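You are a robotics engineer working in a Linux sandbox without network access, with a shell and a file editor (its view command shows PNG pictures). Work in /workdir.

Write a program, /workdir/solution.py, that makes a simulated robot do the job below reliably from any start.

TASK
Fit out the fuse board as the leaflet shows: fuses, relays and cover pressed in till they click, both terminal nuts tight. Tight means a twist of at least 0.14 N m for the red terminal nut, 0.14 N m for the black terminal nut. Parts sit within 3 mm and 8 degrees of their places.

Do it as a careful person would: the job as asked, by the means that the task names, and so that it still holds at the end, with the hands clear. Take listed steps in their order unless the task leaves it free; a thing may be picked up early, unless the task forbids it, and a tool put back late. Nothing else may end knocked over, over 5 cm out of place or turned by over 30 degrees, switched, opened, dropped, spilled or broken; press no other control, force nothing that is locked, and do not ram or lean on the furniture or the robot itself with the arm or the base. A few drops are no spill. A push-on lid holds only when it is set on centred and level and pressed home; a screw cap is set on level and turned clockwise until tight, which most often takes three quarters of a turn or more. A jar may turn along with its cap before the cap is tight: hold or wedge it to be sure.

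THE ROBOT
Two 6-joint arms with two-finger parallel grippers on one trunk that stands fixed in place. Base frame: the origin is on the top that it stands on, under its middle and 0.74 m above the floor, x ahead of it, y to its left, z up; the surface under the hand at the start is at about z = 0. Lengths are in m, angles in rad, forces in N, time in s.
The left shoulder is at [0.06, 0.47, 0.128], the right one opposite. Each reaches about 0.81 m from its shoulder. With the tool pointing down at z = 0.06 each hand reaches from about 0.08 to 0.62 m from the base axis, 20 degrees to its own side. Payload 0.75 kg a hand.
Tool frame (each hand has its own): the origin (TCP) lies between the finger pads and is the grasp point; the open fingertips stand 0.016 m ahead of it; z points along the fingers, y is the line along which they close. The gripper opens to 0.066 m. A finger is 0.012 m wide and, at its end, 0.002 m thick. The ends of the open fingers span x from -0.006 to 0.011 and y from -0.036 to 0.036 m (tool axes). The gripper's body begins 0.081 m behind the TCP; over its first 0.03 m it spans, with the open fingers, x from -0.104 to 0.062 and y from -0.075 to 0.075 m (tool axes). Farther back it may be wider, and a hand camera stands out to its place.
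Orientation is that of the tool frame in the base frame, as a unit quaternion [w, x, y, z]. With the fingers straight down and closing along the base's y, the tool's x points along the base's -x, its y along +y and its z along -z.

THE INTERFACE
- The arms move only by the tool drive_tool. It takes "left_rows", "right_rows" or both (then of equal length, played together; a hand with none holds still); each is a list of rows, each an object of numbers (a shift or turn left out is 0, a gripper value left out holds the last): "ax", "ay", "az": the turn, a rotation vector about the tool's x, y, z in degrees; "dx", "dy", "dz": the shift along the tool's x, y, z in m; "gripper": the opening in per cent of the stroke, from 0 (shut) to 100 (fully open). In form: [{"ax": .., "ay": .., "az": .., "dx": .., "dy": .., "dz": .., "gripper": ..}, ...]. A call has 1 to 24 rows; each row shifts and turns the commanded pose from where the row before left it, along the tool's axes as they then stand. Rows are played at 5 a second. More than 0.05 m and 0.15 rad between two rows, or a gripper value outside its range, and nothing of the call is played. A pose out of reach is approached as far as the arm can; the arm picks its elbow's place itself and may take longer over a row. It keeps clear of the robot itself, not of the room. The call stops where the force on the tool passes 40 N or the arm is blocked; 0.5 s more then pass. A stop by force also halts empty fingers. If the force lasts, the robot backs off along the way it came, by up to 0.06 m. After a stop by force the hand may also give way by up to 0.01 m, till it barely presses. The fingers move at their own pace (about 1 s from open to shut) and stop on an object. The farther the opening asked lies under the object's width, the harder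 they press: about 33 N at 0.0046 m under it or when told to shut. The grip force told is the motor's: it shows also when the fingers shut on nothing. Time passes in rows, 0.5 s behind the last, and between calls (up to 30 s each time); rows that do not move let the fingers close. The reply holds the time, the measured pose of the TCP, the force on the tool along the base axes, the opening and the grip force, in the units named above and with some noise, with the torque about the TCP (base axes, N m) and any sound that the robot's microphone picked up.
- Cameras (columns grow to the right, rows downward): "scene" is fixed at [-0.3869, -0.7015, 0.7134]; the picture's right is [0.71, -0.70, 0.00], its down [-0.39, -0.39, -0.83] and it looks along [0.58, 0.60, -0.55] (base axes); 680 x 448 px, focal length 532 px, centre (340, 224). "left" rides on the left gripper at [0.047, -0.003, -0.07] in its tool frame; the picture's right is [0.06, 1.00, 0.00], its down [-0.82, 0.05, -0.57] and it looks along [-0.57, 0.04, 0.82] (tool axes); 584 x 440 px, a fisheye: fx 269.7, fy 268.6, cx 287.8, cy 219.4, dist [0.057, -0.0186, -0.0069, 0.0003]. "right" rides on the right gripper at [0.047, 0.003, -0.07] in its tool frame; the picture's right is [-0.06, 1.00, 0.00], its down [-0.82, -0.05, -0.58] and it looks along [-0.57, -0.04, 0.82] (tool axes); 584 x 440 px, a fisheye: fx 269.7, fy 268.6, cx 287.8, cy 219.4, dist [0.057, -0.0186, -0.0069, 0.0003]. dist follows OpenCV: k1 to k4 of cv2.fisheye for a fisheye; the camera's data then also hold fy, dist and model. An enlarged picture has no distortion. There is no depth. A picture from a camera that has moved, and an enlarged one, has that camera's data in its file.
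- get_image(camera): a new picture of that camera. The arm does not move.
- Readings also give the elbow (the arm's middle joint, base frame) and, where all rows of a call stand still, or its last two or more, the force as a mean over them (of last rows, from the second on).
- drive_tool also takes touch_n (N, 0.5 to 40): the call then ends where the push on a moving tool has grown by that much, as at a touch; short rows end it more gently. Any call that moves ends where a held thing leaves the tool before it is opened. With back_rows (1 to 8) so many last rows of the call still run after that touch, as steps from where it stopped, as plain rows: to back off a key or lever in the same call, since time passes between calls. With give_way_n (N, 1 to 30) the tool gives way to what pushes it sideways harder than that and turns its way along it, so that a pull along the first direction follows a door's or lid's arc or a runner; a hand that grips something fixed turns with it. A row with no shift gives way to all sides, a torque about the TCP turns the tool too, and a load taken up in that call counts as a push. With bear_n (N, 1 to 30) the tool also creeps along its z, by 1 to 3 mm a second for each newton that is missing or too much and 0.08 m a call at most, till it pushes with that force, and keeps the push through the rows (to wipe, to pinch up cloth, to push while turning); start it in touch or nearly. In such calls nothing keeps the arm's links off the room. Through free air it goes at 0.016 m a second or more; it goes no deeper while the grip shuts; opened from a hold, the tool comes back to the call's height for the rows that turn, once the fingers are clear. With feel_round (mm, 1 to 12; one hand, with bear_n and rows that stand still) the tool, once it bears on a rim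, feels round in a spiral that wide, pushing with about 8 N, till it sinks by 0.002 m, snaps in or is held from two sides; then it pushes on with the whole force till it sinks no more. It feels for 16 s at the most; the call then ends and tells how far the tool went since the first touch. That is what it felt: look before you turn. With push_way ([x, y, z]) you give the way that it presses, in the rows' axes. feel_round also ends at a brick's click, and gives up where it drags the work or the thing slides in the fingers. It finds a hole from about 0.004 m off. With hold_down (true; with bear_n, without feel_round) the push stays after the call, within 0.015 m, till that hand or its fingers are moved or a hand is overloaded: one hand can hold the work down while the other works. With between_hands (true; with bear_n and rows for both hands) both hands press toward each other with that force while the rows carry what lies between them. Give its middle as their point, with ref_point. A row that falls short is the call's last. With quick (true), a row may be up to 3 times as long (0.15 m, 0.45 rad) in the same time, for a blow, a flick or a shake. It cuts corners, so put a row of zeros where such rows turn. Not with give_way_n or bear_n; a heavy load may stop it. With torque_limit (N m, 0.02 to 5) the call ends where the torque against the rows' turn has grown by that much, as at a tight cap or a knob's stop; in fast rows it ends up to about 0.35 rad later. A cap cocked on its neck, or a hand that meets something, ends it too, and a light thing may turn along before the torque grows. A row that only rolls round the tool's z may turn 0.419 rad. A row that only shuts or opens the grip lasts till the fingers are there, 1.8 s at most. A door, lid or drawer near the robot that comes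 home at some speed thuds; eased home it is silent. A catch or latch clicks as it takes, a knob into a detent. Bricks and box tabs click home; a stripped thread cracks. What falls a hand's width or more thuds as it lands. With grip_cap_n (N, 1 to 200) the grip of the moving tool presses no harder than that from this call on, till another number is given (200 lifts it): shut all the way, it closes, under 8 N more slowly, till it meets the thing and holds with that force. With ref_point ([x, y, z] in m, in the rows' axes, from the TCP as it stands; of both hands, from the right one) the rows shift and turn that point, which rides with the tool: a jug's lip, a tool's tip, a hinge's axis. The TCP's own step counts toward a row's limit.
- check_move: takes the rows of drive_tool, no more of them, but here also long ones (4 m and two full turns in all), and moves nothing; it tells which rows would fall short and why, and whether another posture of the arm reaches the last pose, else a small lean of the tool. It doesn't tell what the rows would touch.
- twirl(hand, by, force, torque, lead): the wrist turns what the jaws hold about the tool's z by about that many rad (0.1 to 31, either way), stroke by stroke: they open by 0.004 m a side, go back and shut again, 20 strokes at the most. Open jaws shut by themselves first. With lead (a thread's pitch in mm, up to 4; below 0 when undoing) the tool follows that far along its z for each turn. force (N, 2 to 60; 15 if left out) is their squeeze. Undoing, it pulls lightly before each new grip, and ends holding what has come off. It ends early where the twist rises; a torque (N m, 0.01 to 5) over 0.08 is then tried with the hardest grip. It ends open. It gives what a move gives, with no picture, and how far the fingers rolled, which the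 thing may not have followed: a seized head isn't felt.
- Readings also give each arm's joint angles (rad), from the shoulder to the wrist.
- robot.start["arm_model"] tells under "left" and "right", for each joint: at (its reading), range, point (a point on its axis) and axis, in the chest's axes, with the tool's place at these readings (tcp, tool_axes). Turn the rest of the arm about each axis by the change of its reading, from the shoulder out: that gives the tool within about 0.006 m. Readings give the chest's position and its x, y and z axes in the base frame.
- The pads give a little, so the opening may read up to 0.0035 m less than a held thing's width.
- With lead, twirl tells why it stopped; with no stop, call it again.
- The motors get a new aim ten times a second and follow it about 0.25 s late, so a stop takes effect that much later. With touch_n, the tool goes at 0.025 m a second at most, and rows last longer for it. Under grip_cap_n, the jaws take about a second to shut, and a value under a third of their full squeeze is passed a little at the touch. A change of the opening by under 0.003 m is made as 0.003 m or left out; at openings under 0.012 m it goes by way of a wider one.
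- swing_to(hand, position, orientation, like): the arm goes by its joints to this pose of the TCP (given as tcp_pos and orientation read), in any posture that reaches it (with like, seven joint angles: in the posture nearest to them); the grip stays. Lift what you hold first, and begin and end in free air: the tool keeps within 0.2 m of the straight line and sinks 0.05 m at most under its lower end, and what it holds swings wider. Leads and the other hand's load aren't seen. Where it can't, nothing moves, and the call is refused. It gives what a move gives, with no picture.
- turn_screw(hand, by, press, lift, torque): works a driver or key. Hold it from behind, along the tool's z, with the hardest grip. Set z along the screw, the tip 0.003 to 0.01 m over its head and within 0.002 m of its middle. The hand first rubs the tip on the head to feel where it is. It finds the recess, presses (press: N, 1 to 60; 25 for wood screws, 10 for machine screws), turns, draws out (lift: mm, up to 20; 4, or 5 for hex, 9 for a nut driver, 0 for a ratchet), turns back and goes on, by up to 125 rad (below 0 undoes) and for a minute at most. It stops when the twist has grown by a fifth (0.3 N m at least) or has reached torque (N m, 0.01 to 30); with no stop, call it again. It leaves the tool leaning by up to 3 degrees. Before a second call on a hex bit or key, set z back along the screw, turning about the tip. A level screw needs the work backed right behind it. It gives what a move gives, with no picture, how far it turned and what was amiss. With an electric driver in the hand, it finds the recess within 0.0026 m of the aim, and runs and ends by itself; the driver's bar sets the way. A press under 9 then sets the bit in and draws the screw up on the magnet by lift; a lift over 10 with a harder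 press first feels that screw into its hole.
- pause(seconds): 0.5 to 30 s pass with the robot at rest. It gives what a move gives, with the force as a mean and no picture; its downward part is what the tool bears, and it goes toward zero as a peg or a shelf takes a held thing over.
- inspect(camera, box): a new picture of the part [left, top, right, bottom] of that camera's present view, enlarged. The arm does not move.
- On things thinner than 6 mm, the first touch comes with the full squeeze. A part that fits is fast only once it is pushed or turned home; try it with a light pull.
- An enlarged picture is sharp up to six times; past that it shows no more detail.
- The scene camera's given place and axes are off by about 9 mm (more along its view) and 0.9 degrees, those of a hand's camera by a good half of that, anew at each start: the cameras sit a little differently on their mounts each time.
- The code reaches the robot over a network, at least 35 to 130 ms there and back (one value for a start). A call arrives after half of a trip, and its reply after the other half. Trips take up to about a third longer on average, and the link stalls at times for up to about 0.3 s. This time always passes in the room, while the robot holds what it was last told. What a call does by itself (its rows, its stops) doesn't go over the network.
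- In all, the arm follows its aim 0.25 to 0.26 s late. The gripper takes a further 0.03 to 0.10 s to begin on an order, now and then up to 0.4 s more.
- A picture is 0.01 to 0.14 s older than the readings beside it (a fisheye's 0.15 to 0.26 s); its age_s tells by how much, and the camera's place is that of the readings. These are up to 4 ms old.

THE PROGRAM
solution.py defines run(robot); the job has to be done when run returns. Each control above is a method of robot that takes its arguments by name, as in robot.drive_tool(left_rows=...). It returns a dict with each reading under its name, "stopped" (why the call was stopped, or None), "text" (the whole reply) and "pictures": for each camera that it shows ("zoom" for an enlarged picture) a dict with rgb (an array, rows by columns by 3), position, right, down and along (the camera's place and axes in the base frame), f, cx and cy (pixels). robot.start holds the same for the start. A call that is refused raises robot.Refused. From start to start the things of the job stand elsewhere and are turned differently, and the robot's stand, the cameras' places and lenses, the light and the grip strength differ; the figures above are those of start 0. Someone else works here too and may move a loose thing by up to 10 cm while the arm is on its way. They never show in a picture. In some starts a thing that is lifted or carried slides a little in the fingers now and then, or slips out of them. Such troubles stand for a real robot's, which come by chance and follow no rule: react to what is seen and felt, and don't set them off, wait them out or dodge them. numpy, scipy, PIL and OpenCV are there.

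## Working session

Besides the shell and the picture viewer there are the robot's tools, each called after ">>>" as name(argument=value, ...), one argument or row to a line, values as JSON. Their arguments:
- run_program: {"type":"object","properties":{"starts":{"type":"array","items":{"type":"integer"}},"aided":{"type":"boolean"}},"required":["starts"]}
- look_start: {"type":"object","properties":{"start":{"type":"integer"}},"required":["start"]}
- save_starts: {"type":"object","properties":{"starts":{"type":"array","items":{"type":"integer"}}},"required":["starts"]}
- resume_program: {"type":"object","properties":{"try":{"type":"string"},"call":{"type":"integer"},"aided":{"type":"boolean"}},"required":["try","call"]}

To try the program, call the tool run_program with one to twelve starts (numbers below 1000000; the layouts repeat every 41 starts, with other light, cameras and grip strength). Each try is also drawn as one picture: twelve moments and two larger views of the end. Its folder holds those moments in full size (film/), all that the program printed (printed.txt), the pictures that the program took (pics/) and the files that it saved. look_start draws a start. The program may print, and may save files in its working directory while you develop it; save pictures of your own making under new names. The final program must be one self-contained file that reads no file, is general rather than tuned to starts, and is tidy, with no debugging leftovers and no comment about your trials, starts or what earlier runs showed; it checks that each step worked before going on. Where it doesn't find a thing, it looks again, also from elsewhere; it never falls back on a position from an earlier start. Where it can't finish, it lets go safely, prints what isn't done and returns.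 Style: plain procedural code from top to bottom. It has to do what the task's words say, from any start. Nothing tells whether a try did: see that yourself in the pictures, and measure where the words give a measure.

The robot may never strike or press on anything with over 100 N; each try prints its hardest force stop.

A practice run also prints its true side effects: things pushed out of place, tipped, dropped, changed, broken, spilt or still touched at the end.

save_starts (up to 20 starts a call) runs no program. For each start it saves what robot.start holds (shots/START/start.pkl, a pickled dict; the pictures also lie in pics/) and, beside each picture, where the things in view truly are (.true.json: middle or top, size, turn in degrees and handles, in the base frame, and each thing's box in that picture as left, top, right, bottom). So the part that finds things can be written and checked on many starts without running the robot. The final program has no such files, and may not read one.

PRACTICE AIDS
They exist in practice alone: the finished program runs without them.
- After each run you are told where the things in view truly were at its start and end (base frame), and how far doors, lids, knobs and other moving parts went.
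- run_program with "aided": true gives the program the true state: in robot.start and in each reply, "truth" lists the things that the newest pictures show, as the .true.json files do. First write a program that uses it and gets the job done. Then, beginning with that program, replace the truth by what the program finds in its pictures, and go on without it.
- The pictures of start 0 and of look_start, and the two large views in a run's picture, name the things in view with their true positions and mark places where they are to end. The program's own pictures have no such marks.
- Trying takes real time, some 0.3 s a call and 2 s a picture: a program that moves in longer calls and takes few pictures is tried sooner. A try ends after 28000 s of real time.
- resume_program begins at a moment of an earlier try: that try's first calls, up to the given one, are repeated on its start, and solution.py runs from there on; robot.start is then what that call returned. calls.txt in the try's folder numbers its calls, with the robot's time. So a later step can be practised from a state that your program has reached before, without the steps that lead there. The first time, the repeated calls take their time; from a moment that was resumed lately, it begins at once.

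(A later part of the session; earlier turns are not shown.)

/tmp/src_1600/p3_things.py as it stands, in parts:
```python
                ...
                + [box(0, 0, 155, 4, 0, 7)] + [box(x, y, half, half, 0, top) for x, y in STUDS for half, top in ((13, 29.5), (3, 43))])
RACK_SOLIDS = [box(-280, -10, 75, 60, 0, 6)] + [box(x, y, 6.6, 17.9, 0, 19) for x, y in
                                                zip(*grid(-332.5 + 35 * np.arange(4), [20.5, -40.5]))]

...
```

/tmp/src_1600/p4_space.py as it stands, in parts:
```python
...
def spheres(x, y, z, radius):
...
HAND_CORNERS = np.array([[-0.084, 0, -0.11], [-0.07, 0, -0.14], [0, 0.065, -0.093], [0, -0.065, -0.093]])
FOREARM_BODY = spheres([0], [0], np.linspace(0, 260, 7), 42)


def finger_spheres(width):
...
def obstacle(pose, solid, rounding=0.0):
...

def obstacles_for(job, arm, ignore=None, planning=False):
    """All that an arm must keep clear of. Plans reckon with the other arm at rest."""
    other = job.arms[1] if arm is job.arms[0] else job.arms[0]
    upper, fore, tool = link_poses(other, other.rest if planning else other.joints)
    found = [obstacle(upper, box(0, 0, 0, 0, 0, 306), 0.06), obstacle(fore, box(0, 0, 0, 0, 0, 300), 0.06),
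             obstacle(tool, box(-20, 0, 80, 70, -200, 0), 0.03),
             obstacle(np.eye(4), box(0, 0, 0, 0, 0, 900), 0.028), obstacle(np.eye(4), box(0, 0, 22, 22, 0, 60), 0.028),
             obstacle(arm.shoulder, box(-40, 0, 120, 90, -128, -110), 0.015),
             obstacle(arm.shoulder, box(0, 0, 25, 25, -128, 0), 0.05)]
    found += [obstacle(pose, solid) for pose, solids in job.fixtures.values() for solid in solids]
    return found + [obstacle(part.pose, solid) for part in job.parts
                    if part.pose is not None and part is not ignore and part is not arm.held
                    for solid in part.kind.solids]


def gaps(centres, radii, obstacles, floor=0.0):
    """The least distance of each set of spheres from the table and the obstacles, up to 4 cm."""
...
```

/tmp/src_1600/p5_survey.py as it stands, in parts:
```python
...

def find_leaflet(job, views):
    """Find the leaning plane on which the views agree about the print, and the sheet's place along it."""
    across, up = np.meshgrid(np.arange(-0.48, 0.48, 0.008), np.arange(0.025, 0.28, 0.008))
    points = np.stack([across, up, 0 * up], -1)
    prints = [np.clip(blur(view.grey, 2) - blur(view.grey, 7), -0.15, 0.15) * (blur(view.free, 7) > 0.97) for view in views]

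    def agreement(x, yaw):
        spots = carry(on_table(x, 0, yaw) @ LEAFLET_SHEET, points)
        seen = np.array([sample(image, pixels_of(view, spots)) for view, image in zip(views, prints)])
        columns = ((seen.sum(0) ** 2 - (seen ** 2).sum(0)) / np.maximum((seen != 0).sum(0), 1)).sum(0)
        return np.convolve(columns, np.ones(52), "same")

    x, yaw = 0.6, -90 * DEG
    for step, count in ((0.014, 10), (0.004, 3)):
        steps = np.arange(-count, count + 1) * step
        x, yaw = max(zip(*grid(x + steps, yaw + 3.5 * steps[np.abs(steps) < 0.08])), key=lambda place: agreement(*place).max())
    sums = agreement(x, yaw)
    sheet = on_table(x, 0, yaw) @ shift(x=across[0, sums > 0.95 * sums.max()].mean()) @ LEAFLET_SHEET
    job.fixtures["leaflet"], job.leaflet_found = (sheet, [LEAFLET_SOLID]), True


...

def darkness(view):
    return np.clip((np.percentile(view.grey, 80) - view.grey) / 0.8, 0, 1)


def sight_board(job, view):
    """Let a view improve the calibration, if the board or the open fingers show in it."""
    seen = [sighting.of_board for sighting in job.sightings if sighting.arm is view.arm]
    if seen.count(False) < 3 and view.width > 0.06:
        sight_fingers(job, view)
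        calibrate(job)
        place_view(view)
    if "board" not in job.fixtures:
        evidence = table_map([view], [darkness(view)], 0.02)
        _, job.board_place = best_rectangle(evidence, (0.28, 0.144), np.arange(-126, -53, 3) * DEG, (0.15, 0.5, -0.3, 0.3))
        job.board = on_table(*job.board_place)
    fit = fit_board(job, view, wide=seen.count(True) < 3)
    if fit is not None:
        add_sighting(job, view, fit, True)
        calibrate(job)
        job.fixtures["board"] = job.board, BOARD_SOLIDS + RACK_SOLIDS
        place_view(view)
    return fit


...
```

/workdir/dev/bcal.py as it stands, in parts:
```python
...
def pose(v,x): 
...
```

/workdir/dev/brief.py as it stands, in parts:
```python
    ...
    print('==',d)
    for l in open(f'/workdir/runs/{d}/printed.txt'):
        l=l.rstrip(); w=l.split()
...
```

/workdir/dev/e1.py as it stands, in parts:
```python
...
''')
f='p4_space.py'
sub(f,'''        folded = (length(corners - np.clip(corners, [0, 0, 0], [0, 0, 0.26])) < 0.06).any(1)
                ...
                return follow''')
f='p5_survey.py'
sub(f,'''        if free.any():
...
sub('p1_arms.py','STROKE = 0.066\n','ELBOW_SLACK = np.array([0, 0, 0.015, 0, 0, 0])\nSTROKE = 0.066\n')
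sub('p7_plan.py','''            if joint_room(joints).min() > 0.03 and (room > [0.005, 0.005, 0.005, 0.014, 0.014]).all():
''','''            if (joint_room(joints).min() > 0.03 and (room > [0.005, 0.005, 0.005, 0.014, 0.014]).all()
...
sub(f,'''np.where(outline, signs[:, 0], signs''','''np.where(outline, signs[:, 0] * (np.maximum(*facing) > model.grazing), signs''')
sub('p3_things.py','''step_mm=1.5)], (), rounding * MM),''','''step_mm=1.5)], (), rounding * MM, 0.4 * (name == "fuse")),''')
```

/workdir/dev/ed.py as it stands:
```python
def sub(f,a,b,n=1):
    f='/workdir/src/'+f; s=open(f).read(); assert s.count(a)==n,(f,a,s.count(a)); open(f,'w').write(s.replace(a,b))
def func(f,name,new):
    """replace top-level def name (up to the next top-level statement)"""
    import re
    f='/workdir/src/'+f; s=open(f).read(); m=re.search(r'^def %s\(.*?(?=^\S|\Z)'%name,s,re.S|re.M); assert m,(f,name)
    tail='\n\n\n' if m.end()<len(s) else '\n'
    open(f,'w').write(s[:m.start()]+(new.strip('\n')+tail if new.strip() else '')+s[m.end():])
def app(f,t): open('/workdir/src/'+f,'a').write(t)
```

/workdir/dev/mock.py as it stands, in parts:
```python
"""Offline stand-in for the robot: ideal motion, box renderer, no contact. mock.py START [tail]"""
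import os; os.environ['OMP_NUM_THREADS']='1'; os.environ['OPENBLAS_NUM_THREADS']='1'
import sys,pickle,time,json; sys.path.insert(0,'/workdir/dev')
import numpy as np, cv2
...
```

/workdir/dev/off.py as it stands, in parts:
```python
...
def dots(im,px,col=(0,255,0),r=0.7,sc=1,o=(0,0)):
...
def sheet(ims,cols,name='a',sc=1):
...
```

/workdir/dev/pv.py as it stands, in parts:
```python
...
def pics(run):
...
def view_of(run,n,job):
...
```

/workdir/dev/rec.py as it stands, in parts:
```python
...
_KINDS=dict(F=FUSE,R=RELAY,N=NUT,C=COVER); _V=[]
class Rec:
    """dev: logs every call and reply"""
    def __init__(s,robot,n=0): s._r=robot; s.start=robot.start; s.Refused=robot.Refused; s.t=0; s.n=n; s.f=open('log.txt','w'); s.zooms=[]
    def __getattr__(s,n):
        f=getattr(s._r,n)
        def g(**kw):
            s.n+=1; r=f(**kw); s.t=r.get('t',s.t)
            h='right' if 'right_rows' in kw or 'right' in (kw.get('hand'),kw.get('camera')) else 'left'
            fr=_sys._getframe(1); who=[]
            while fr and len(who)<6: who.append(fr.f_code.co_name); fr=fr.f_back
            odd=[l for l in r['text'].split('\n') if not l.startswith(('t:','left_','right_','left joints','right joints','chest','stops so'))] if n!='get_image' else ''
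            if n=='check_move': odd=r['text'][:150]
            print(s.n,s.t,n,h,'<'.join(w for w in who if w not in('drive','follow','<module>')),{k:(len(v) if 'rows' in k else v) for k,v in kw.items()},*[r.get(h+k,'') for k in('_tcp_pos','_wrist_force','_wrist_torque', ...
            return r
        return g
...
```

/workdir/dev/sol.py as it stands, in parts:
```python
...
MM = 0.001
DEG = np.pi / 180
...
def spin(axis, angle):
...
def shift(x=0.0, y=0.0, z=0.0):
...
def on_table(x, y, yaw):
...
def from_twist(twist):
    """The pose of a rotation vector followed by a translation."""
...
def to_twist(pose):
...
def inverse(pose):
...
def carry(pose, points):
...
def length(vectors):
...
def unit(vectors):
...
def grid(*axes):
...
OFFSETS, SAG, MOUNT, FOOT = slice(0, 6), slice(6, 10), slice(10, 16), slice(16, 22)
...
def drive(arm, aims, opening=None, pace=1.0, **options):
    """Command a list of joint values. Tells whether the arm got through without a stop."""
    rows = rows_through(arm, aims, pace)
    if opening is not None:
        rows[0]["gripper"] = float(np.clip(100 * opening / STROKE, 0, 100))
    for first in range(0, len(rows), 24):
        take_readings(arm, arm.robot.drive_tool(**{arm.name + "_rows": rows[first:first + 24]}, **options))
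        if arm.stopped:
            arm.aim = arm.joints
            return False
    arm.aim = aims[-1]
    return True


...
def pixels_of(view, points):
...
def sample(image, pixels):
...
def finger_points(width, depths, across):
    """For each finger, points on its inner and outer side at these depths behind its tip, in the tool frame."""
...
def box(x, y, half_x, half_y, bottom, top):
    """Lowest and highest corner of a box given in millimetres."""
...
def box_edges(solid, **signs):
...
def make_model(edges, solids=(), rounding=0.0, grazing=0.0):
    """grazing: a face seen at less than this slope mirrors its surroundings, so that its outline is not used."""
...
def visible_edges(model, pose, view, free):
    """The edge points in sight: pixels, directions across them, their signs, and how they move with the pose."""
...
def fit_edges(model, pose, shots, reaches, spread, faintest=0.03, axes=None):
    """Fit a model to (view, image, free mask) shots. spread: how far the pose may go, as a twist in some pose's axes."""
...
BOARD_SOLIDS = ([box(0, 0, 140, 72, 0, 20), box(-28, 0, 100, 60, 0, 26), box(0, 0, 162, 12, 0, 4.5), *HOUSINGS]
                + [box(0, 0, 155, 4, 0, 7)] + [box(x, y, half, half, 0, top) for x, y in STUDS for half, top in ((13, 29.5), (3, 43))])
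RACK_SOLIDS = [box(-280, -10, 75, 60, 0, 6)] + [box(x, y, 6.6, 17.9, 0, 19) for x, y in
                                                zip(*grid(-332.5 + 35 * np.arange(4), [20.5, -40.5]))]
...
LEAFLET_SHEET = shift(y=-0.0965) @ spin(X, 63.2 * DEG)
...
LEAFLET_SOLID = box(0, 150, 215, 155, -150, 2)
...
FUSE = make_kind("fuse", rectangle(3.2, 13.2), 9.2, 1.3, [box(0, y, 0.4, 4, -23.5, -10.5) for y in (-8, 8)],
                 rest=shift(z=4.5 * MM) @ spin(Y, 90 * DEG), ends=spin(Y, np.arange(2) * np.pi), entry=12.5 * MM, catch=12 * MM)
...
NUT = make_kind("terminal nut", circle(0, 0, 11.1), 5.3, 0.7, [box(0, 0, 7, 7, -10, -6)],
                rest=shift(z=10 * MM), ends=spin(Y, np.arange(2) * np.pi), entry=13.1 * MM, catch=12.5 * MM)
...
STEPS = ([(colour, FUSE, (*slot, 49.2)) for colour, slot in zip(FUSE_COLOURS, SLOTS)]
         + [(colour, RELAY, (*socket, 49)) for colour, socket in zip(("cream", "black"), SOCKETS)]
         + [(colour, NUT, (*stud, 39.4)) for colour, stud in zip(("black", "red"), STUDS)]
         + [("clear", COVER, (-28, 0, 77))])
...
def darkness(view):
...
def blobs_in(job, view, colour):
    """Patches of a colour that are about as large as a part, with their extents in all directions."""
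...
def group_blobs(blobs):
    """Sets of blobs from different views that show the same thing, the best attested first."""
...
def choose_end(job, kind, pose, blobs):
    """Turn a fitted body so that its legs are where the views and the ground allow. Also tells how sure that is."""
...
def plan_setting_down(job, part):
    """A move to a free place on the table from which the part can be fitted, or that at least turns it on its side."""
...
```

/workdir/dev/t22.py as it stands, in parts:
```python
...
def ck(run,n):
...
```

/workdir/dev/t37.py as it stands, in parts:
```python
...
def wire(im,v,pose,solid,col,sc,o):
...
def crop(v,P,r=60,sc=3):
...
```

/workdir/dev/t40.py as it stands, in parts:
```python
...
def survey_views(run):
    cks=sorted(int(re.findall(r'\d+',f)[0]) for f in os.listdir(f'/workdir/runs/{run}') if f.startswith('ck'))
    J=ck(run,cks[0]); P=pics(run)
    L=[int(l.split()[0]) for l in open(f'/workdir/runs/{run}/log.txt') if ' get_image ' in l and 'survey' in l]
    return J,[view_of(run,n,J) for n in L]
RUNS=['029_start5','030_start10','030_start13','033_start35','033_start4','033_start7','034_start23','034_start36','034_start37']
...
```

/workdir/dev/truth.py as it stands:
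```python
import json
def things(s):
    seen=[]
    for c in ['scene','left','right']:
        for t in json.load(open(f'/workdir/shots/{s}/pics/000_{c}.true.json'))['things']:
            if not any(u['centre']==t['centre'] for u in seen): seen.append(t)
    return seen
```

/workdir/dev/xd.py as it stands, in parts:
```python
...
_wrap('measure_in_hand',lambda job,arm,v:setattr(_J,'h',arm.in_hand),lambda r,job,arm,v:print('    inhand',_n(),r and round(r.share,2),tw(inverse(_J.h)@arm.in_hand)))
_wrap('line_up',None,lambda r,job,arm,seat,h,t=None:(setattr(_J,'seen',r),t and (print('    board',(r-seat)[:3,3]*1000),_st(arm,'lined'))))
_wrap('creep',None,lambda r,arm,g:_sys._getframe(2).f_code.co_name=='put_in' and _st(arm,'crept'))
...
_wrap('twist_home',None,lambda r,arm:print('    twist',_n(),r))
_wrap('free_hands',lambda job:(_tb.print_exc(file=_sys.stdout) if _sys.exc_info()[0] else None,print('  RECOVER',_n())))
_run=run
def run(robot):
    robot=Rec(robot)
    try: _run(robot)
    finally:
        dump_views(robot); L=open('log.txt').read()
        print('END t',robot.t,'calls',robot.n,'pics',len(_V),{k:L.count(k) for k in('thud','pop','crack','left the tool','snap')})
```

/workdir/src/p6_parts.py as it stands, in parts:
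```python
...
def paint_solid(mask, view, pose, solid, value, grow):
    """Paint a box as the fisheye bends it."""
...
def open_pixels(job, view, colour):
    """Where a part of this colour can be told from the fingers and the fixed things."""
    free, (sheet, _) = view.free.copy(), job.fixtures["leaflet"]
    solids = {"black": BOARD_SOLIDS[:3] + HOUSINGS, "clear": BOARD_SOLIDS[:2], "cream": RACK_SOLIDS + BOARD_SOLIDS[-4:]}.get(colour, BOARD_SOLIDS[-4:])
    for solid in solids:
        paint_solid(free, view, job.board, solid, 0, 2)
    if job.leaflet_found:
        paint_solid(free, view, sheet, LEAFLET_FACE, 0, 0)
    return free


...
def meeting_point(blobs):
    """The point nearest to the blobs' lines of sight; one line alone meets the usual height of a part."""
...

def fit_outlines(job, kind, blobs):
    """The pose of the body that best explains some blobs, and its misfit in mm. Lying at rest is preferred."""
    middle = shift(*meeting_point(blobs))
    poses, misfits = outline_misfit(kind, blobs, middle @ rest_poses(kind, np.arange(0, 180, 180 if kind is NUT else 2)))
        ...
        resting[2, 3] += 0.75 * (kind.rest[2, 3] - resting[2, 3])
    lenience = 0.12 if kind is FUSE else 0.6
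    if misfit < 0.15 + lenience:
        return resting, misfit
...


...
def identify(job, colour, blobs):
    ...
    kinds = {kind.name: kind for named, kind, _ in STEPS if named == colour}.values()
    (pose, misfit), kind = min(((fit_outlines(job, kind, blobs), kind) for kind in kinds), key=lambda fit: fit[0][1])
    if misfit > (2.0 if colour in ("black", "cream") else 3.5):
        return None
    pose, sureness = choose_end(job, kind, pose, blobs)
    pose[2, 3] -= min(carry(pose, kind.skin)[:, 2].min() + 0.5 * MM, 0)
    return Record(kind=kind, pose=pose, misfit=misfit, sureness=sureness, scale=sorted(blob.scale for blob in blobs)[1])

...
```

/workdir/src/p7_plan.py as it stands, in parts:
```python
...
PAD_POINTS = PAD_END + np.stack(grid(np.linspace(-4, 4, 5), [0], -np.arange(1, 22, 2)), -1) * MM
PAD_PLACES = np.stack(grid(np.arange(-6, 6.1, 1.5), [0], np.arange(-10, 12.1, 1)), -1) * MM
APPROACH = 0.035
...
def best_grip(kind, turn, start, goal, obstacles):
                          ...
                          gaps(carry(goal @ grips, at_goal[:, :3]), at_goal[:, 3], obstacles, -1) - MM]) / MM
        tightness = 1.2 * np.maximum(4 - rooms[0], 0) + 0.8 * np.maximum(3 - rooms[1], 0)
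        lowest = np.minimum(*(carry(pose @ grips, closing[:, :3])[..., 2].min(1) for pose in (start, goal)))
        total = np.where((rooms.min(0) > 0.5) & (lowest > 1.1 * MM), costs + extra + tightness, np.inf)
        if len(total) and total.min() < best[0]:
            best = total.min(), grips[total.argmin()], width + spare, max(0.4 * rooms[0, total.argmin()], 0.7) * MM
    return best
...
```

View /workdir/view/a.png

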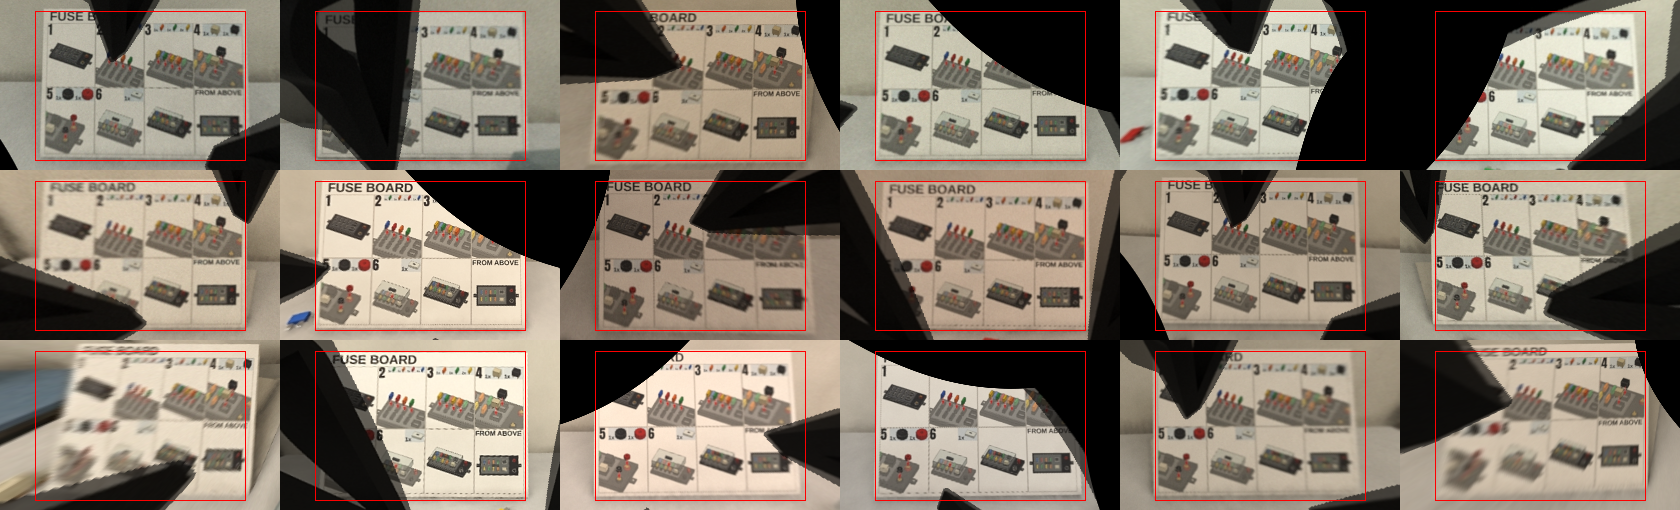

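```bash
cd /workdir/dev; cat > t41.py <<'E'
from t40 import *
def comb(views,sheet):
    across,up=np.meshgrid(np.arange(-0.28,0.281,0.004),np.arange(0.03,0.25,0.008))
    spots=carry(sheet,np.stack([across,up,0*up],-1))
    weights=np.array([sample(v.free,pixels_of(v,spots))*np.maximum(unit(v.pose[:3,3]-spots)@sheet[:3,2],0)**2 for v in views])
    shades=np.array([sample(darkness(v),pixels_of(v,spots)) for v in views])
    profile=(weights*shades).sum((0,1))/(weights.sum((0,1))+.1)
    k=-np.cos(np.arange(-51,52)*.004*2*np.pi/.102)
    sc=np.convolve(profile,k,'same'); m=np.abs(across[0])<.05
    return across[0][m][sc[m].argmax()],profile
if __name__=='__main__':
  ims=[]
  for run in RUNS:
    J,V=survey_views(run); t=[t for t in things(int(run.split('start')[1])) if t['name']=='leaflet'][0]
    S=J.fixtures['leaflet'][0]; d,pr=comb(V,S); L=S@shift(x=d)@inverse(LEAFLET_SHEET); L0=S@inverse(LEAFLET_SHEET)
    print(run,L0[:2,3]*1000-np.array(t['centre'][:2])*1000,L[:2,3]*1000-np.array(t['centre'][:2])*1000)
    im=np.full((130,430,3),255,np.uint8); cv2.polylines(im,[np.c_[np.arange(141)*3,125-pr*150].astype(np.int32)],False,(0,0,0))
    for e in (-.21,0,.21): cv2.line(im,(int(210+(d+e)*750),0),(int(210+(d+e)*750),130),(0,0,255))
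    ims.append(im)
  sheet(ims,3)
E
python3 t41.py
```

```text
029_start5 [ 7.22 -9.  ] [ 7.24 -5.  ]
030_start10 [-4.17  6.  ] [-4. -2.]
030_start13 [ 6.14 17.06] [6.48 5.06]
033_start35 [ 5.64 13.93] [ 6.31 -2.06]
033_start4 [ -1. -19.] [-0.83 -7.  ]
033_start7 [13.85  3.23] [13.85  3.23]
034_start23 [ 10.7  -39.13] [12.94  0.81]
034_start36 [10.76 17.02] [11.02  5.02]
034_start37 [9.44 1.01] [9.58 5.01]
```

View /workdir/view/a.png

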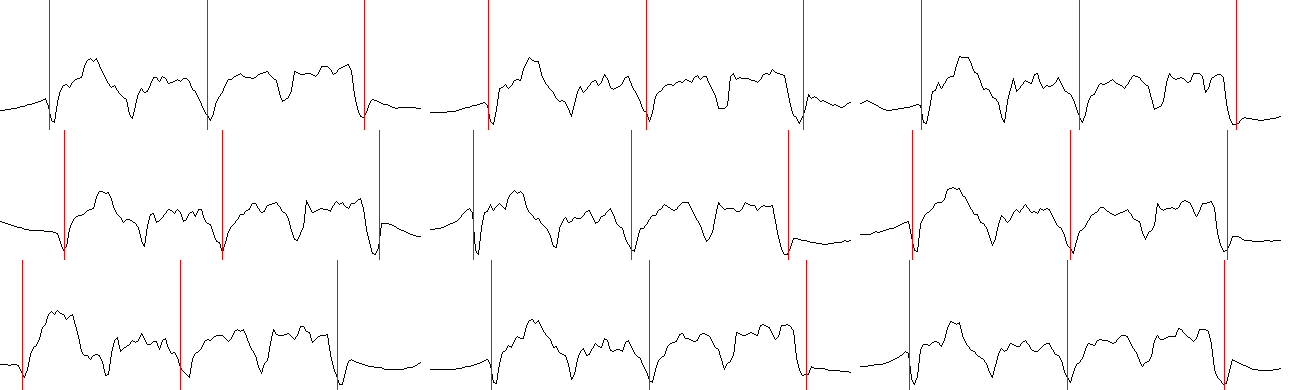

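```bash
cd /workdir/dev; python3 - <<'E'
from ed import *
sub('p5_survey.py','''    sheet = on_table(x, 0, yaw) @ shift(x=across[0, sums > 0.95 * sums.max()].mean()) @ LEAFLET_SHEET
    job.fixtures["leaflet"], job.leaflet_found = (sheet, [LEAFLET_SOLID]), True
''','''    sheet = on_table(x, 0, yaw) @ shift(x=across[0, sums > 0.95 * sums.max()].mean()) @ LEAFLET_SHEET
    job.fixtures["leaflet"], job.leaflet_found = (centred_on_print(views, sheet), [LEAFLET_SOLID]), True
''')
sub('p5_survey.py','''def find_leaflet(''','''def darkness(view):
    return np.clip((np.percentile(view.grey, 80) - view.grey) / 0.8, 0, 1)


def centred_on_print(views, sheet):
    """Slide the leaflet sideways until its four columns of pictures lie where the views show them."""
    across, up = np.meshgrid(np.arange(-0.28, 0.281, 0.004), np.arange(0.03, 0.25, 0.008))
    spots = carry(sheet, np.stack([across, up, 0 * up], -1))
    shades = np.array([sample(darkness(view), pixels_of(view, spots)) for view in views])
    weights = np.array([sample(view.free, pixels_of(view, spots)) * (unit(view.pose[:3, 3] - spots) @ sheet[:3, 2]) ** 2
                        for view in views])
    profile = (weights * shades).sum((0, 1)) / (weights.sum((0, 1)) + 0.1)
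    scores = np.convolve(profile, 0.3 - np.cos(np.linspace(-4 * np.pi, 4 * np.pi, 103)), "valid")
    return sheet @ shift(x=across[0, 51 + scores.argmax()])


def find_leaflet(''')
sub('p5_survey.py','''def darkness(view):
    return np.clip((np.percentile(view.grey, 80) - view.grey) / 0.8, 0, 1)


def sight_board''','''def sight_board''')
sub('p4_space.py','''             obstacle(arm.shoulder, box(-40, 0, 120, 90, -128, -110), 0.015),
             obstacle(arm.shoulder, box(0, 0, 25, 25, -128, 0), 0.05)]
''','''             obstacle(arm.shoulder, box(-50, 0, 75, 25, -128, 0), 0.05)]
    found += [obstacle(pose, FOOT_PLATE, 0.003) for pose in foot_plates(arm)]
''')
sub('p4_space.py','''def obstacles_for(''','''def foot_plates(arm):
    """The four poses of the strips that make up an arm's eight-sided foot."""
    return arm.shoulder @ from_twist(arm.errors[FOOT]) @ spin(Z, np.arange(4) * 45 * DEG)


def obstacles_for(''')
sub('p4_space.py','''FOREARM_BODY = spheres([0], [0], np.linspace(0, 260, 7), 42)
''','''FOREARM_BODY = spheres([0], [0], np.linspace(0, 260, 7), 42)
FOOT_PLATE = box(0, 0, 102, 42.3, -128, -118)
''')
sub('p6_parts.py','''    if job.leaflet_found:
''','''    for pose in np.concatenate([foot_plates(arm) for arm in job.arms]) if colour == "black" else ():
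        paint_solid(free, view, pose, FOOT_PLATE, 0, 1)
    if job.leaflet_found:
''')
# tilted only where there is something to lean on
sub('p6_parts.py','''def fit_outlines(job, kind, blobs):
''','''def laid_flat(kind, pose):
    """The nearest pose in which a part lies on the table on one of its faces."""
    up = pose[2, :3] * (np.abs(pose[2, :3]) == np.abs(pose[2, :3]).max())
    pose = pose @ from_twist(np.r_[Rotation.align_vectors(pose[2, :3], up)[0].inv().as_rotvec(), 0, 0, 0])
    return shift(z=-carry(pose, kind.skin)[:, 2].min()) @ pose


def fit_outlines(job, kind, blobs, in_the_open):
''')
sub('p6_parts.py',"lenience = 0.12 if kind is FUSE else 0.6","lenience = 0.12 if kind is FUSE and not in_the_open else 0.6")
sub('p6_parts.py','''    (pose, misfit), kind = min(((fit_outlines(job, kind, blobs), kind) for kind in kinds), key=lambda fit: fit[0][1])
''','''    middle = meeting_point(blobs)
    props = [thing for thing in obstacles_for(job, job.arms[0], planning=True) if length(thing.middle - middle) > 0.024 or thing.half.max() > 0.015]
    in_the_open = gaps(middle[None, None], 0, props, -1)[0] > 0.026
    (pose, misfit), kind = min(((fit_outlines(job, kind, blobs, in_the_open), kind) for kind in kinds), key=lambda fit: fit[0][1])
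''')
sub('p6_parts.py','''    pose[2, 3] -= min(carry(pose, kind.skin)[:, 2].min() + 0.5 * MM, 0)
''','''    if in_the_open and abs(pose[2, 2] * (kind is NUT) - 0.0) >= 0:
        pose = laid_flat(kind, pose)
    pose[2, 3] -= min(carry(pose, kind.skin)[:, 2].min() + 0.5 * MM, 0)
''')
E
cat > t42.py <<'E'
from t37 import *
run='034_start23'; ims=[]
for c,nx in ((173,207),(207,238),(274,310),(354,392)):
    J=ck(run,nx); p=J.parts[5]; n=[n for n,(f,w) in pics(run).items() if c<n<=nx and w=='pick_up'][0]
    v=view_of(run,n,J); im,o=crop(v,p.pose,70,3)
    for s in FUSE.solids: wire(im,v,p.pose,s,(255,0,255),3,o)
    for s in RACK_SOLIDS: wire(im,v,J.board,s,(255,100,0),3,o)
    T=p.failed_grips[-1]
    for P in finger_points(.035,np.array([0,.005,.01]),np.linspace(0,1,5)): dots(im,pixels_of(v,carry(T,P)),(0,0,255),1.5,3,o)
    ims.append(im); print(n,to_twist(inverse(J.board)@p.pose)*np.repeat([57.3,1000],3))
    for l in open(f'/workdir/runs/{run}/log.txt'):
        if n-1<=int(l.split()[0])<=nx and 'drive_tool' in l: print('   ',l.split('}')[1].strip()[:100], l.split()[4][:20])
    print('   goal',T[:3,3]*1000,'approach',T[:3,2])
    n=[n for n,(f,w) in pics(run).items() if c<n<=nx and w=='glance'][0]
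    v=view_of(run,n,J); im,o=crop(v,p.pose,50,4.2); ims.append(im)
sheet(ims,4)
E
python3 t42.py
```

```text
205 [ -16.48   98.51  -36.62 -301.13  -16.57   16.61]
    [0.2782, 0.305, 0.062] [-0.6, 1.5, 0.3] [0.04, 0.11, -0.06] 0.0349 [] travel<pick_up<g<fet
    [0.2677, 0.3057, 0.0458] [0.9, 0.2, 8.9] [-0.15, -0.31, 0.12] 0.0339 [] glide<pick_up<g<fetc
    [0.2676, 0.3056, 0.0459] [2.7, 1.2, 2.4] [0.02, -0.37, -0.02] 0.0342 [] glide<pick_up<g<fetc
   goal [258.01 296.38  30.14] approach [-0.55  0.09 -0.83]
236 [ 110.21   20.22   97.76 -298.16  -16.46   18.09]
    [0.2725, 0.3258, 0.0564] [-1.2, 0.6, -2.0] [0.0, -0.23, 0.07] 0.041 [] travel<pick_up<g<fet
    [0.264, 0.3171, 0.0445] [-0.7, 4.4, 11.4] [0.02, -0.39, 0.16] 0.0397 [] glide<pick_up<g<fetc
    [0.2638, 0.3172, 0.0447] [2.1, 5.5, 1.4] [0.14, -0.35, 0.08] 0.0403 [] glide<pick_up<g<fetc
   goal [259.45 301.1   31.77] approach [-0.57 -0.34 -0.75]
307 [ -19.24   88.13  -32.89 -301.5   -14.     19.7 ]
    [0.2719, 0.3303, 0.0545] [-1.0, 0.2, -1.0] [0.03, -0.01, -0.03] 0.0346 [] travel<pick_up<g<fet
    [0.2605, 0.3201, 0.0412] [0.3, -0.4, -0.8] [0.06, 0.0, -0.03] 0.0346 [] glide<pick_up<g<fetc
    [0.2608, 0.3202, 0.0402] [0.0, 7.4, 18.4] [-0.09, -0.13, 0.15] 0.0326 [] glide<pick_up<g<fetc
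    [0.2605, 0.3202, 0.0406] [2.2, 7.8, 1.3] [0.22, -0.32, 0.08] 0.0339 [] glide<pick_up<g<fetc
   goal [261.61 306.33  32.73] approach [-0.55 -0.44 -0.71]
386 [ -19.27   86.59  -31.83 -302.35  -14.86   18.15]
    [0.2759, 0.2995, 0.0627] [0.8, -0.3, 0.6] [0.05, 0.1, -0.04] 0.0349 [] travel<pick_up<g<fet
    [0.2646, 0.3, 0.0453] [0.1, 1.0, 2.5] [0.06, -0.18, -0.03] 0.0346 [] glide<pick_up<g<fetc
    [0.2647, 0.3, 0.045] [0.6, 1.4, 6.1] [-0.09, -0.19, 0.07] 0.0339 [] glide<pick_up<g<fetc
    [0.2648, 0.2999, 0.0449] [3.5, 1.7, 11.2] [0.1, -0.04, 0.03] 0.0336 [] glide<pick_up<g<fetc
    [0.2646, 0.2999, 0.0451] [1.9, 1.9, 1.9] [0.01, -0.26, 0.05] 0.0342 [] glide<pick_up<g<fetc
    [0.2648, 0.3, 0.0447] [4.9, 4.5, 18.3] [0.25, -0.15, 0.06] 0.0336 [] glide<pick_up<g<fetc
    [0.264, 0.2994, 0.0452] [6.5, 2.9, 6.9] [0.33, -0.41, -0.11] 0.0349 [] glide<pick_up<g<fetc
   goal [258.24 289.74  32.31] approach [-0.54  0.03 -0.84]
```

View /workdir/view/a.png

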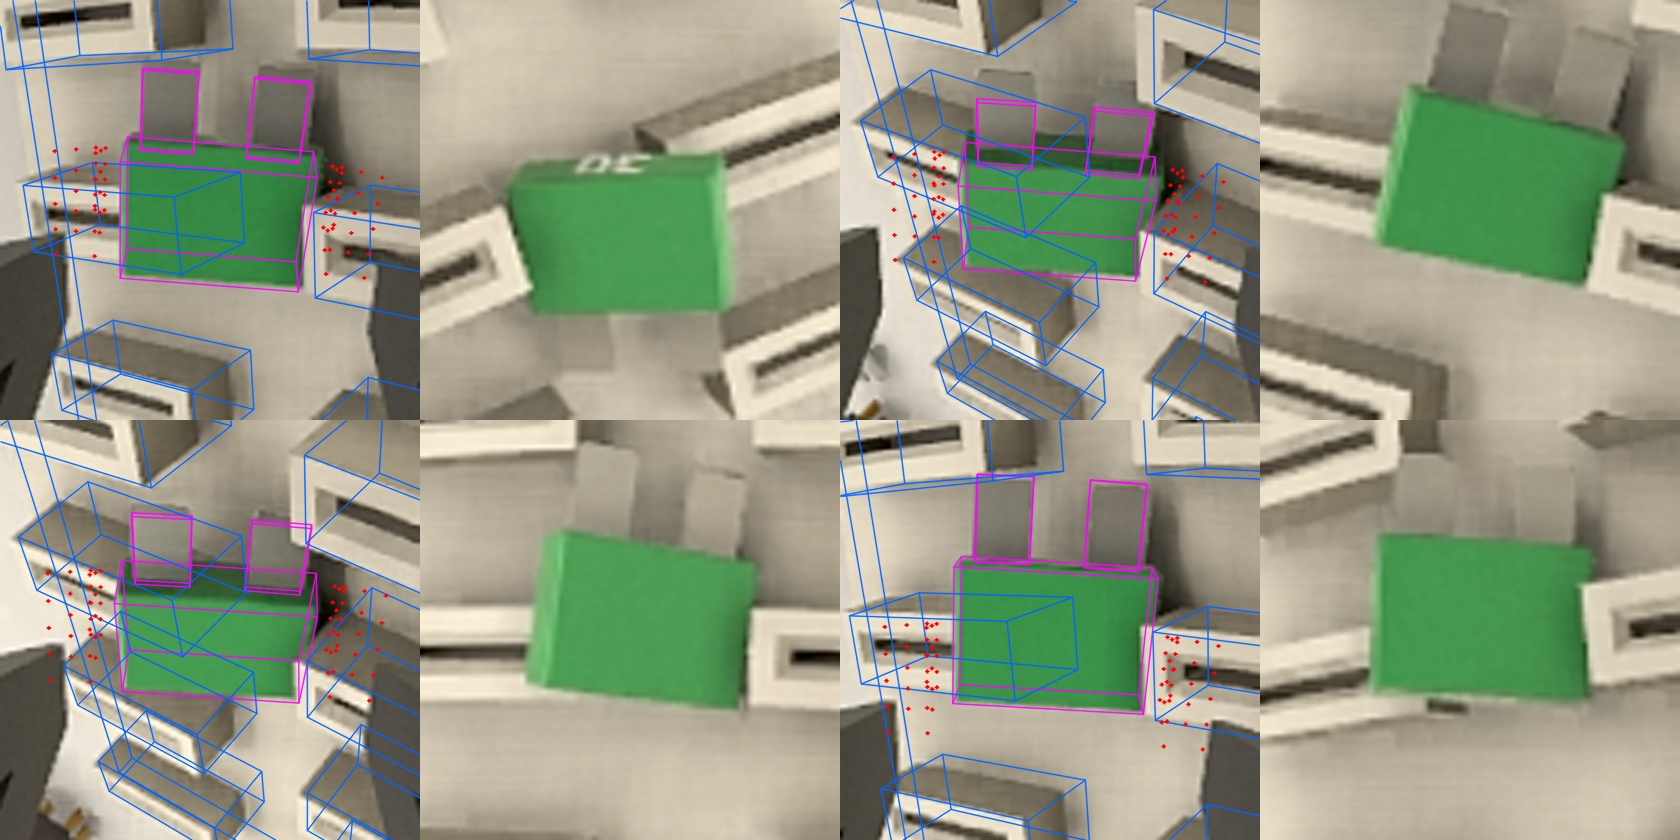

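```bash
cd /workdir/dev; cat > t43.py <<'E'
from t37 import *
from scipy.optimize import minimize
def rack(hx=6.6,hy=17.9,top=19,dx=35,dy=61):
    H=[box(-280+dx*(i-1.5),-10+dy*(j-.5),hx,hy,6,top) for i in range(4) for j in range(2)]
    return make_model([box_edges(h,top=(-1,-1),bottom=(0,0),sides=(0,0),step_mm=2.5) for h in H],H)
S=[]
for run,c in (('034_start23',392),('034_start36',146),('034_start37',159),('029_start5',None),('033_start35',None),('033_start7',None)):
    import re
    cks=sorted(int(re.findall(r'\d+',f)[0]) for f in os.listdir(f'/workdir/runs/{run}') if f.startswith('ck'))
    J=ck(run,c or cks[-1]); k=0
    for n,(f,w) in pics(run).items():
        if w!='glance' or n>(c or cks[-1]) or n<20: continue
        v=view_of(run,n,J); ctr=carry(J.board,np.array([[-.28,-.01,.01]]))
        if length(v.pose[:3,3]-ctr[0])>.24 or len(visible_edges(rack(),J.board,v,v.free).pixels)<200: continue
        fit=fit_edges(rack(),J.board,[(v,v.grey,v.free)],[5,4,3,2,2],np.r_[[.02]*3,[.004]*3],.03)
        d=carry(inverse(J.board)@fit.pose,np.array([[-.28,-.01,.019]]))[0]*1000-[-280,-10,19]
        print(run,n,round(fit.share,2),d)
        if fit.share>.4: S.append((v,fit.pose)); k+=1
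        if k>5: break
def score(p):
    m=rack(*p); return np.mean([fit_edges(m,P,[(v,v.grey,v.free)],[3,2,2],np.r_[[.02]*3,[.004]*3],.03).share for v,P in S])
p=[6.6,17.9,19,35,61]
for it in range(2):
  for i in (0,1,4):
    c=[p[:i]+[p[i]+d]+p[i+1:] for d in (-1,-.5,0,.5,1)]; s=[score(q) for q in c]; p=c[int(np.argmax(s))]; print(i,np.array(s),p)
E
timeout 550 python3 t43.py
```

```text
034_start23 44 0.74 [ 0.77 -0.57  2.68]
034_start23 144 0.69 [-0.67  0.16  1.76]
034_start23 175 0.8 [ 0.19 -1.29  1.75]
034_start23 179 0.69 [ 0.84 -0.32  2.73]
034_start23 209 0.73 [-1.3  -0.36  1.91]
034_start23 211 0.88 [-0.13 -1.3   1.85]
034_start36 111 0.82 [-0.72 -0.36  1.45]
034_start36 115 0.66 [-3.09  0.45  3.86]
034_start36 119 0.75 [-0.47  0.1   1.54]
033_start35 92 0.84 [-1.93 -0.26  2.7 ]
033_start35 222 0.78 [-0.84  0.6   1.94]
033_start35 279 0.8 [-0.18  0.14  2.13]
033_start35 406 0.79 [ 0.23 -0.27  1.46]
033_start7 351 0.84 [0.76 1.59 1.71]
0 [0.44 0.54 0.77 0.6  0.43] [6.6, 17.9, 19, 35, 61]
1 [0.74 0.73 0.77 0.79 0.74] [6.6, 18.4, 19, 35, 61]
4 [0.77 0.79 0.79 0.77 0.75] [6.6, 18.4, 19, 35, 60.5]
0 [0.44 0.54 0.79 0.61 0.47] [6.6, 18.4, 19, 35, 60.5]
1 [0.75 0.79 0.79 0.74 0.72] [6.6, 17.9, 19, 35, 60.5]
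4 [0.8  0.8  0.79 0.77 0.75] [6.6, 17.9, 19, 35, 60.0]
```

```bash
cd /workdir/dev; python3 - <<'E'
from truth import things
for s in (6,9,5,36,32,29):
    print(s,[(t['name'],t['centre'],t['tilt'],t.get('foot_top_z')) for t in things(s) if t['name'].endswith('fuse') and t['centre'][2]>.006])
from ed import *
sub('p3_things.py','''RACK_SOLIDS = [box(-280, -10, 75, 60, 0, 6)] + [box(x, y, 6.6, 17.9, 0, 19) for x, y in
                                                zip(*grid(-332.5 + 35 * np.arange(4), [20.5, -40.5]))]''','''RACK_SOLIDS = [box(-280, -10, 75, 60, 0, 8)] + [box(-332.5 + 35 * column, row, 6.6, 18.1, 0, 21) for column in range(4) for row in (20, -40)]''')
sub('p7_plan.py',"grid(np.arange(-6, 6.1, 1.5), [0], np.arange(-10, 12.1, 1))","grid(np.arange(-10.5, 10.6, 1.5), [0], np.arange(-10, 12.1, 1))")
sub('p7_plan.py',"max(0.4 * rooms[0, total.argmin()], 0.7) * MM","np.clip(0.4 * rooms[0, total.argmin()], 0.7, 2) * MM")
sub('p6_parts.py','''    if in_the_open and abs(pose[2, 2] * (kind is NUT) - 0.0) >= 0:
        pose = laid_flat(kind, pose)
    pose[2, 3] -= min(carry(pose, kind.skin)[:, 2].min() + 0.5 * MM, 0)
''','''    if in_the_open and kind is FUSE:
        pose = laid_flat(pose)
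    height = carry(pose, kind.skin)[:, 2].min()
    pose[2, 3] -= height if in_the_open and kind is FUSE else min(height + 0.5 * MM, 0)
''')
func('p6_parts.py','laid_flat','''
def laid_flat(pose):
    """The nearest pose in which one of a body's faces is level."""
    up = pose[2, :3]
    face = up * (np.abs(up) == np.abs(up).max())
    return pose @ from_twist(np.r_[unit(np.cross(up, face)) * np.arccos(min(length(face), 1)), 0, 0, 0])
''')
E
python3 build.py lib; python3 - <<'E'
import sys; sys.path.insert(0,'/workdir/dev')
from off import *
P=on_table(.1,.2,.7)@spin(Y,1.3)@spin(Z,.2); print(laid_flat(P), laid_flat(np.eye(4)))
E
```

```text
6 [('green fuse', [0.208, 0.1, 0.013], 90, [0.008, 0.017]), ('yellow fuse', [0.315, 0.105, 0.007], 100, [0.0, 0.015])]
9 [('orange fuse', [0.349, 0.106, 0.013], 90, [0.008, 0.017])]
5 [('yellow fuse', [0.248, 0.166, 0.026], 0, [0.009, 0.043])]
36 [('red fuse', [0.269, 0.251, 0.025], 3, [0.008, 0.042])]
32 [('red fuse', [0.328, 0.136, 0.017], 180, [0.0, 0.034])]
29 [('red fuse', [0.242, 0.263, 0.02], 71, [0.004, 0.035]), ('green fuse', [0.326, 0.178, 0.008], 84, [-0.001, 0.018]), ('yellow fuse', [0.158, 0.285, 0.015], 90, [0.0, 0.029])]
[[ 0.14 -0.69  0.71  0.1 ]
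 [ 0.61  0.62  0.49  0.2 ]
 [-0.78  0.36  0.51  0.  ]
 [ 0.    0.    0.    1.  ]] [[1. 0. 0. 0.]
 [0. 1. 0. 0.]
 [0. 0. 1. 0.]
 [0. 0. 0. 1.]]
```

```bash
cd /workdir/dev; python3 - <<'E'
from ed import *
func('p6_parts.py','laid_flat','''
def leans_on_nothing(job, colour, point):
    things = [*job.fixtures.values(), *((part.pose, part.kind.solids) for part in job.parts
                                        if part.pose is not None and part.colour != colour)]
    return gaps(point[None, None], 0, [obstacle(pose, solid) for pose, solids in things for solid in solids], -1)[0] > 0.026


def laid_flat(kind, pose):
    """The nearest pose in which a part lies on the table on one of its faces."""
    up = pose[2, :3]
    face = up * (np.abs(up) == np.abs(up).max())
    pose = pose @ from_twist(np.r_[unit(np.cross(face, up)) * np.arccos(min(length(face), 1)), 0, 0, 0])
    return shift(z=-carry(pose, kind.skin)[:, 2].min()) @ pose
''')
func('p6_parts.py','identify','''
def identify(job, colour, blobs):
    """Which kind of part a group of blobs shows and how it lies, or None."""
    kinds = {kind.name: kind for named, kind, _ in STEPS if named == colour}.values()
    in_the_open = leans_on_nothing(job, colour, meeting_point(blobs))
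    (pose, misfit), kind = min(((fit_outlines(job, kind, blobs, in_the_open), kind) for kind in kinds), key=lambda fit: fit[0][1])
    if misfit > (2.0 if colour in ("black", "cream") else 3.5):
        return None
    pose, sureness = choose_end(job, kind, pose, blobs)
    sunk = max(-carry(pose, kind.skin)[:, 2].min() - 0.5 * MM, 0)
    return Record(kind=kind, pose=laid_flat(kind, pose) if in_the_open else shift(z=sunk) @ pose, misfit=misfit,
                  sureness=sureness, scale=sorted(blob.scale for blob in blobs)[1])
''')
E
python3 - <<'E'
s=open('/workdir/dev/rec.py').read()
s=s.replace("class Rec:","""import builtins as _b
_out=None
def print(*a,**k):
    global _out
    if 'file' in k and k['file'] is not _sys.stdout: return _b.print(*a,**k)
    if _out is None: _out=open('dev.txt','w')
    k.pop('file',None); k['flush']=True; _b.print(*a,file=_out,**k)
    if str(a[0]).startswith(('END','Not done','The fuse board')) or _os.getcwd().startswith('/tmp'): _b.print(*a,**k)
class Rec:""",1)
open('/workdir/dev/rec.py','w').write(s)
s=open('/workdir/dev/brief.py').read()
s=s.replace("for l in open(f'/workdir/runs/{d}/printed.txt'):","import os\n    for l in open(f'/workdir/runs/{d}/'+('dev.txt' if os.path.exists(f'/workdir/runs/{d}/dev.txt') else 'printed.txt')):")
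open('/workdir/dev/brief.py','w').write(s)
s=open('/workdir/dev/xd.py').read()
s=s.replace("_tb.print_exc(file=_sys.stdout) if _sys.exc_info()[0] else None,","")
s=s.replace("lambda r,job,arm,seat,h,t=None","lambda r,job,arm,seat,h,t=None")
s=s.replace("'left the tool','snap')})","'left the tool','snap')},'setbacks',open('dev.txt').read().count('Setback'),'MB',__import__('resource').getrusage(0).ru_maxrss//1024,'cpu %.0f'%_tm.process_time())")
open('/workdir/dev/xd.py','w').write(s)
E
python3 build.py lib; cat > t44.py <<'E'
from t37 import *
import sol
run='034_start23'; J=ck(run,207); p=J.parts[5]; p.failed_grips=[]; J.fixtures['board']=J.board,BOARD_SOLIDS+RACK_SOLIDS
sol.allowed=lambda a,r:True
for c in (207,238,310,392):
  J=ck(run,c); p=J.parts[5]; p.failed_grips=[]; J.fixtures['board']=J.board,BOARD_SOLIDS+RACK_SOLIDS
  t0=time.time(); pl=plan_setting_down(J,p); print(time.time()-t0, pl and (pl.cost,to_twist(pl.grip)*np.repeat([57.3,1000],3),pl.opening,pl.play))
# the nut beside the foot
J=ck(run,421); p=J.parts[10]; p.pose=None
V=[view_of(run,n,J) for n,(f,w) in pics(run).items() if 430<n<500 or n<38]
B=[b for v in V for b in blobs_in(J,v,'black')]
for g in group_blobs(B):
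    f=identify(J,'black',g); print(len(g),meeting_point(g)*1000,f and (f.kind.name,f.pose[:3,3]*1000,f.pose[2,2],round(f.misfit,2)))
E
python3 t44.py
```

```text
11.593092441558838 None
16.450806617736816 (np.float64(8.745234434264018), array([-127.29,    0.  ,  127.29,   13.3 ,   -0.  ,   13.5 ]), np.float64(0.041), np.float64(0.0007))
20.39217782020569 (np.float64(10.97696142183341), array([  0.  ,  60.  ,   0.  , -16.71,   0.  ,  -9.65]), np.float64(0.035), np.float64(0.0007))
16.634907484054565 (np.float64(12.155285937335744), array([  0.  ,  60.  ,   0.  , -17.46,   0.  ,  -8.35]), np.float64(0.035), np.float64(0.0007))
11 [ 362.61 -256.23   53.54] None
11 [144.99 132.06  19.05] ('relay', array([144.68, 132.35,  23.  ]), np.float64(1.0), np.float64(1.44))
7 [  71.09 -352.83    5.33] ('terminal nut', array([  71.43, -351.78,   10.  ]), np.float64(1.0), np.float64(0.89))
3 [246.67 302.69   3.48] None
3 [232.29 327.94   6.34] None
2 [305.13 247.7   34.99] None
2 [233.91 223.64   9.34] None
2 [602.81 310.59  12.08] None
2 [452.5  327.29  15.65] None
2 [282.7  311.37  17.95] None
2 [460.81 315.79  31.26] None
```

```bash
cd /workdir/dev; python3 - <<'E'
from ed import *
sub('p7_plan.py',"np.where((rooms.min(0) > 0.5) & (lowest > 1.1 * MM)","np.where((rooms[0] > -0.5) & (rooms[1] > 0.5) & (lowest > 1.1 * MM)")
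sub('p7_plan.py',"tightness = 1.2 * np.maximum(4 - rooms[0], 0) + 0.8","tightness = 0.8 * np.maximum(4 - rooms[0], 0) + 2 * np.maximum(2 - rooms[0], 0) + 0.8")
E
python3 build.py lib; sed -i '/^# the nut beside/,$d' t44.py; python3 t44.py; python3 build.py rec.py xd.py xo.py
```

```text
16.08975577354431 (np.float64(13.021822257503874), array([  0.  ,  50.  ,   0.  , -15.55,   0.  , -13.05]), np.float64(0.035), np.float64(0.0007))
16.821957111358643 (np.float64(9.53040734233499), array([-127.29,    0.  ,  127.29,   14.3 ,   -0.  ,   13.5 ]), np.float64(0.041), np.float64(0.0007))
17.322030782699585 (np.float64(14.63506569868016), array([  0.  , 120.01,   0.  , -12.21,   0.  ,  17.44]), np.float64(0.041), np.float64(0.0007))
22.540613412857056 (np.float64(12.62726307983517), array([  0.  ,  60.  ,   0.  , -16.6 ,   0.  ,  -7.85]), np.float64(0.035), np.float64(0.0007))
1849 lines
```

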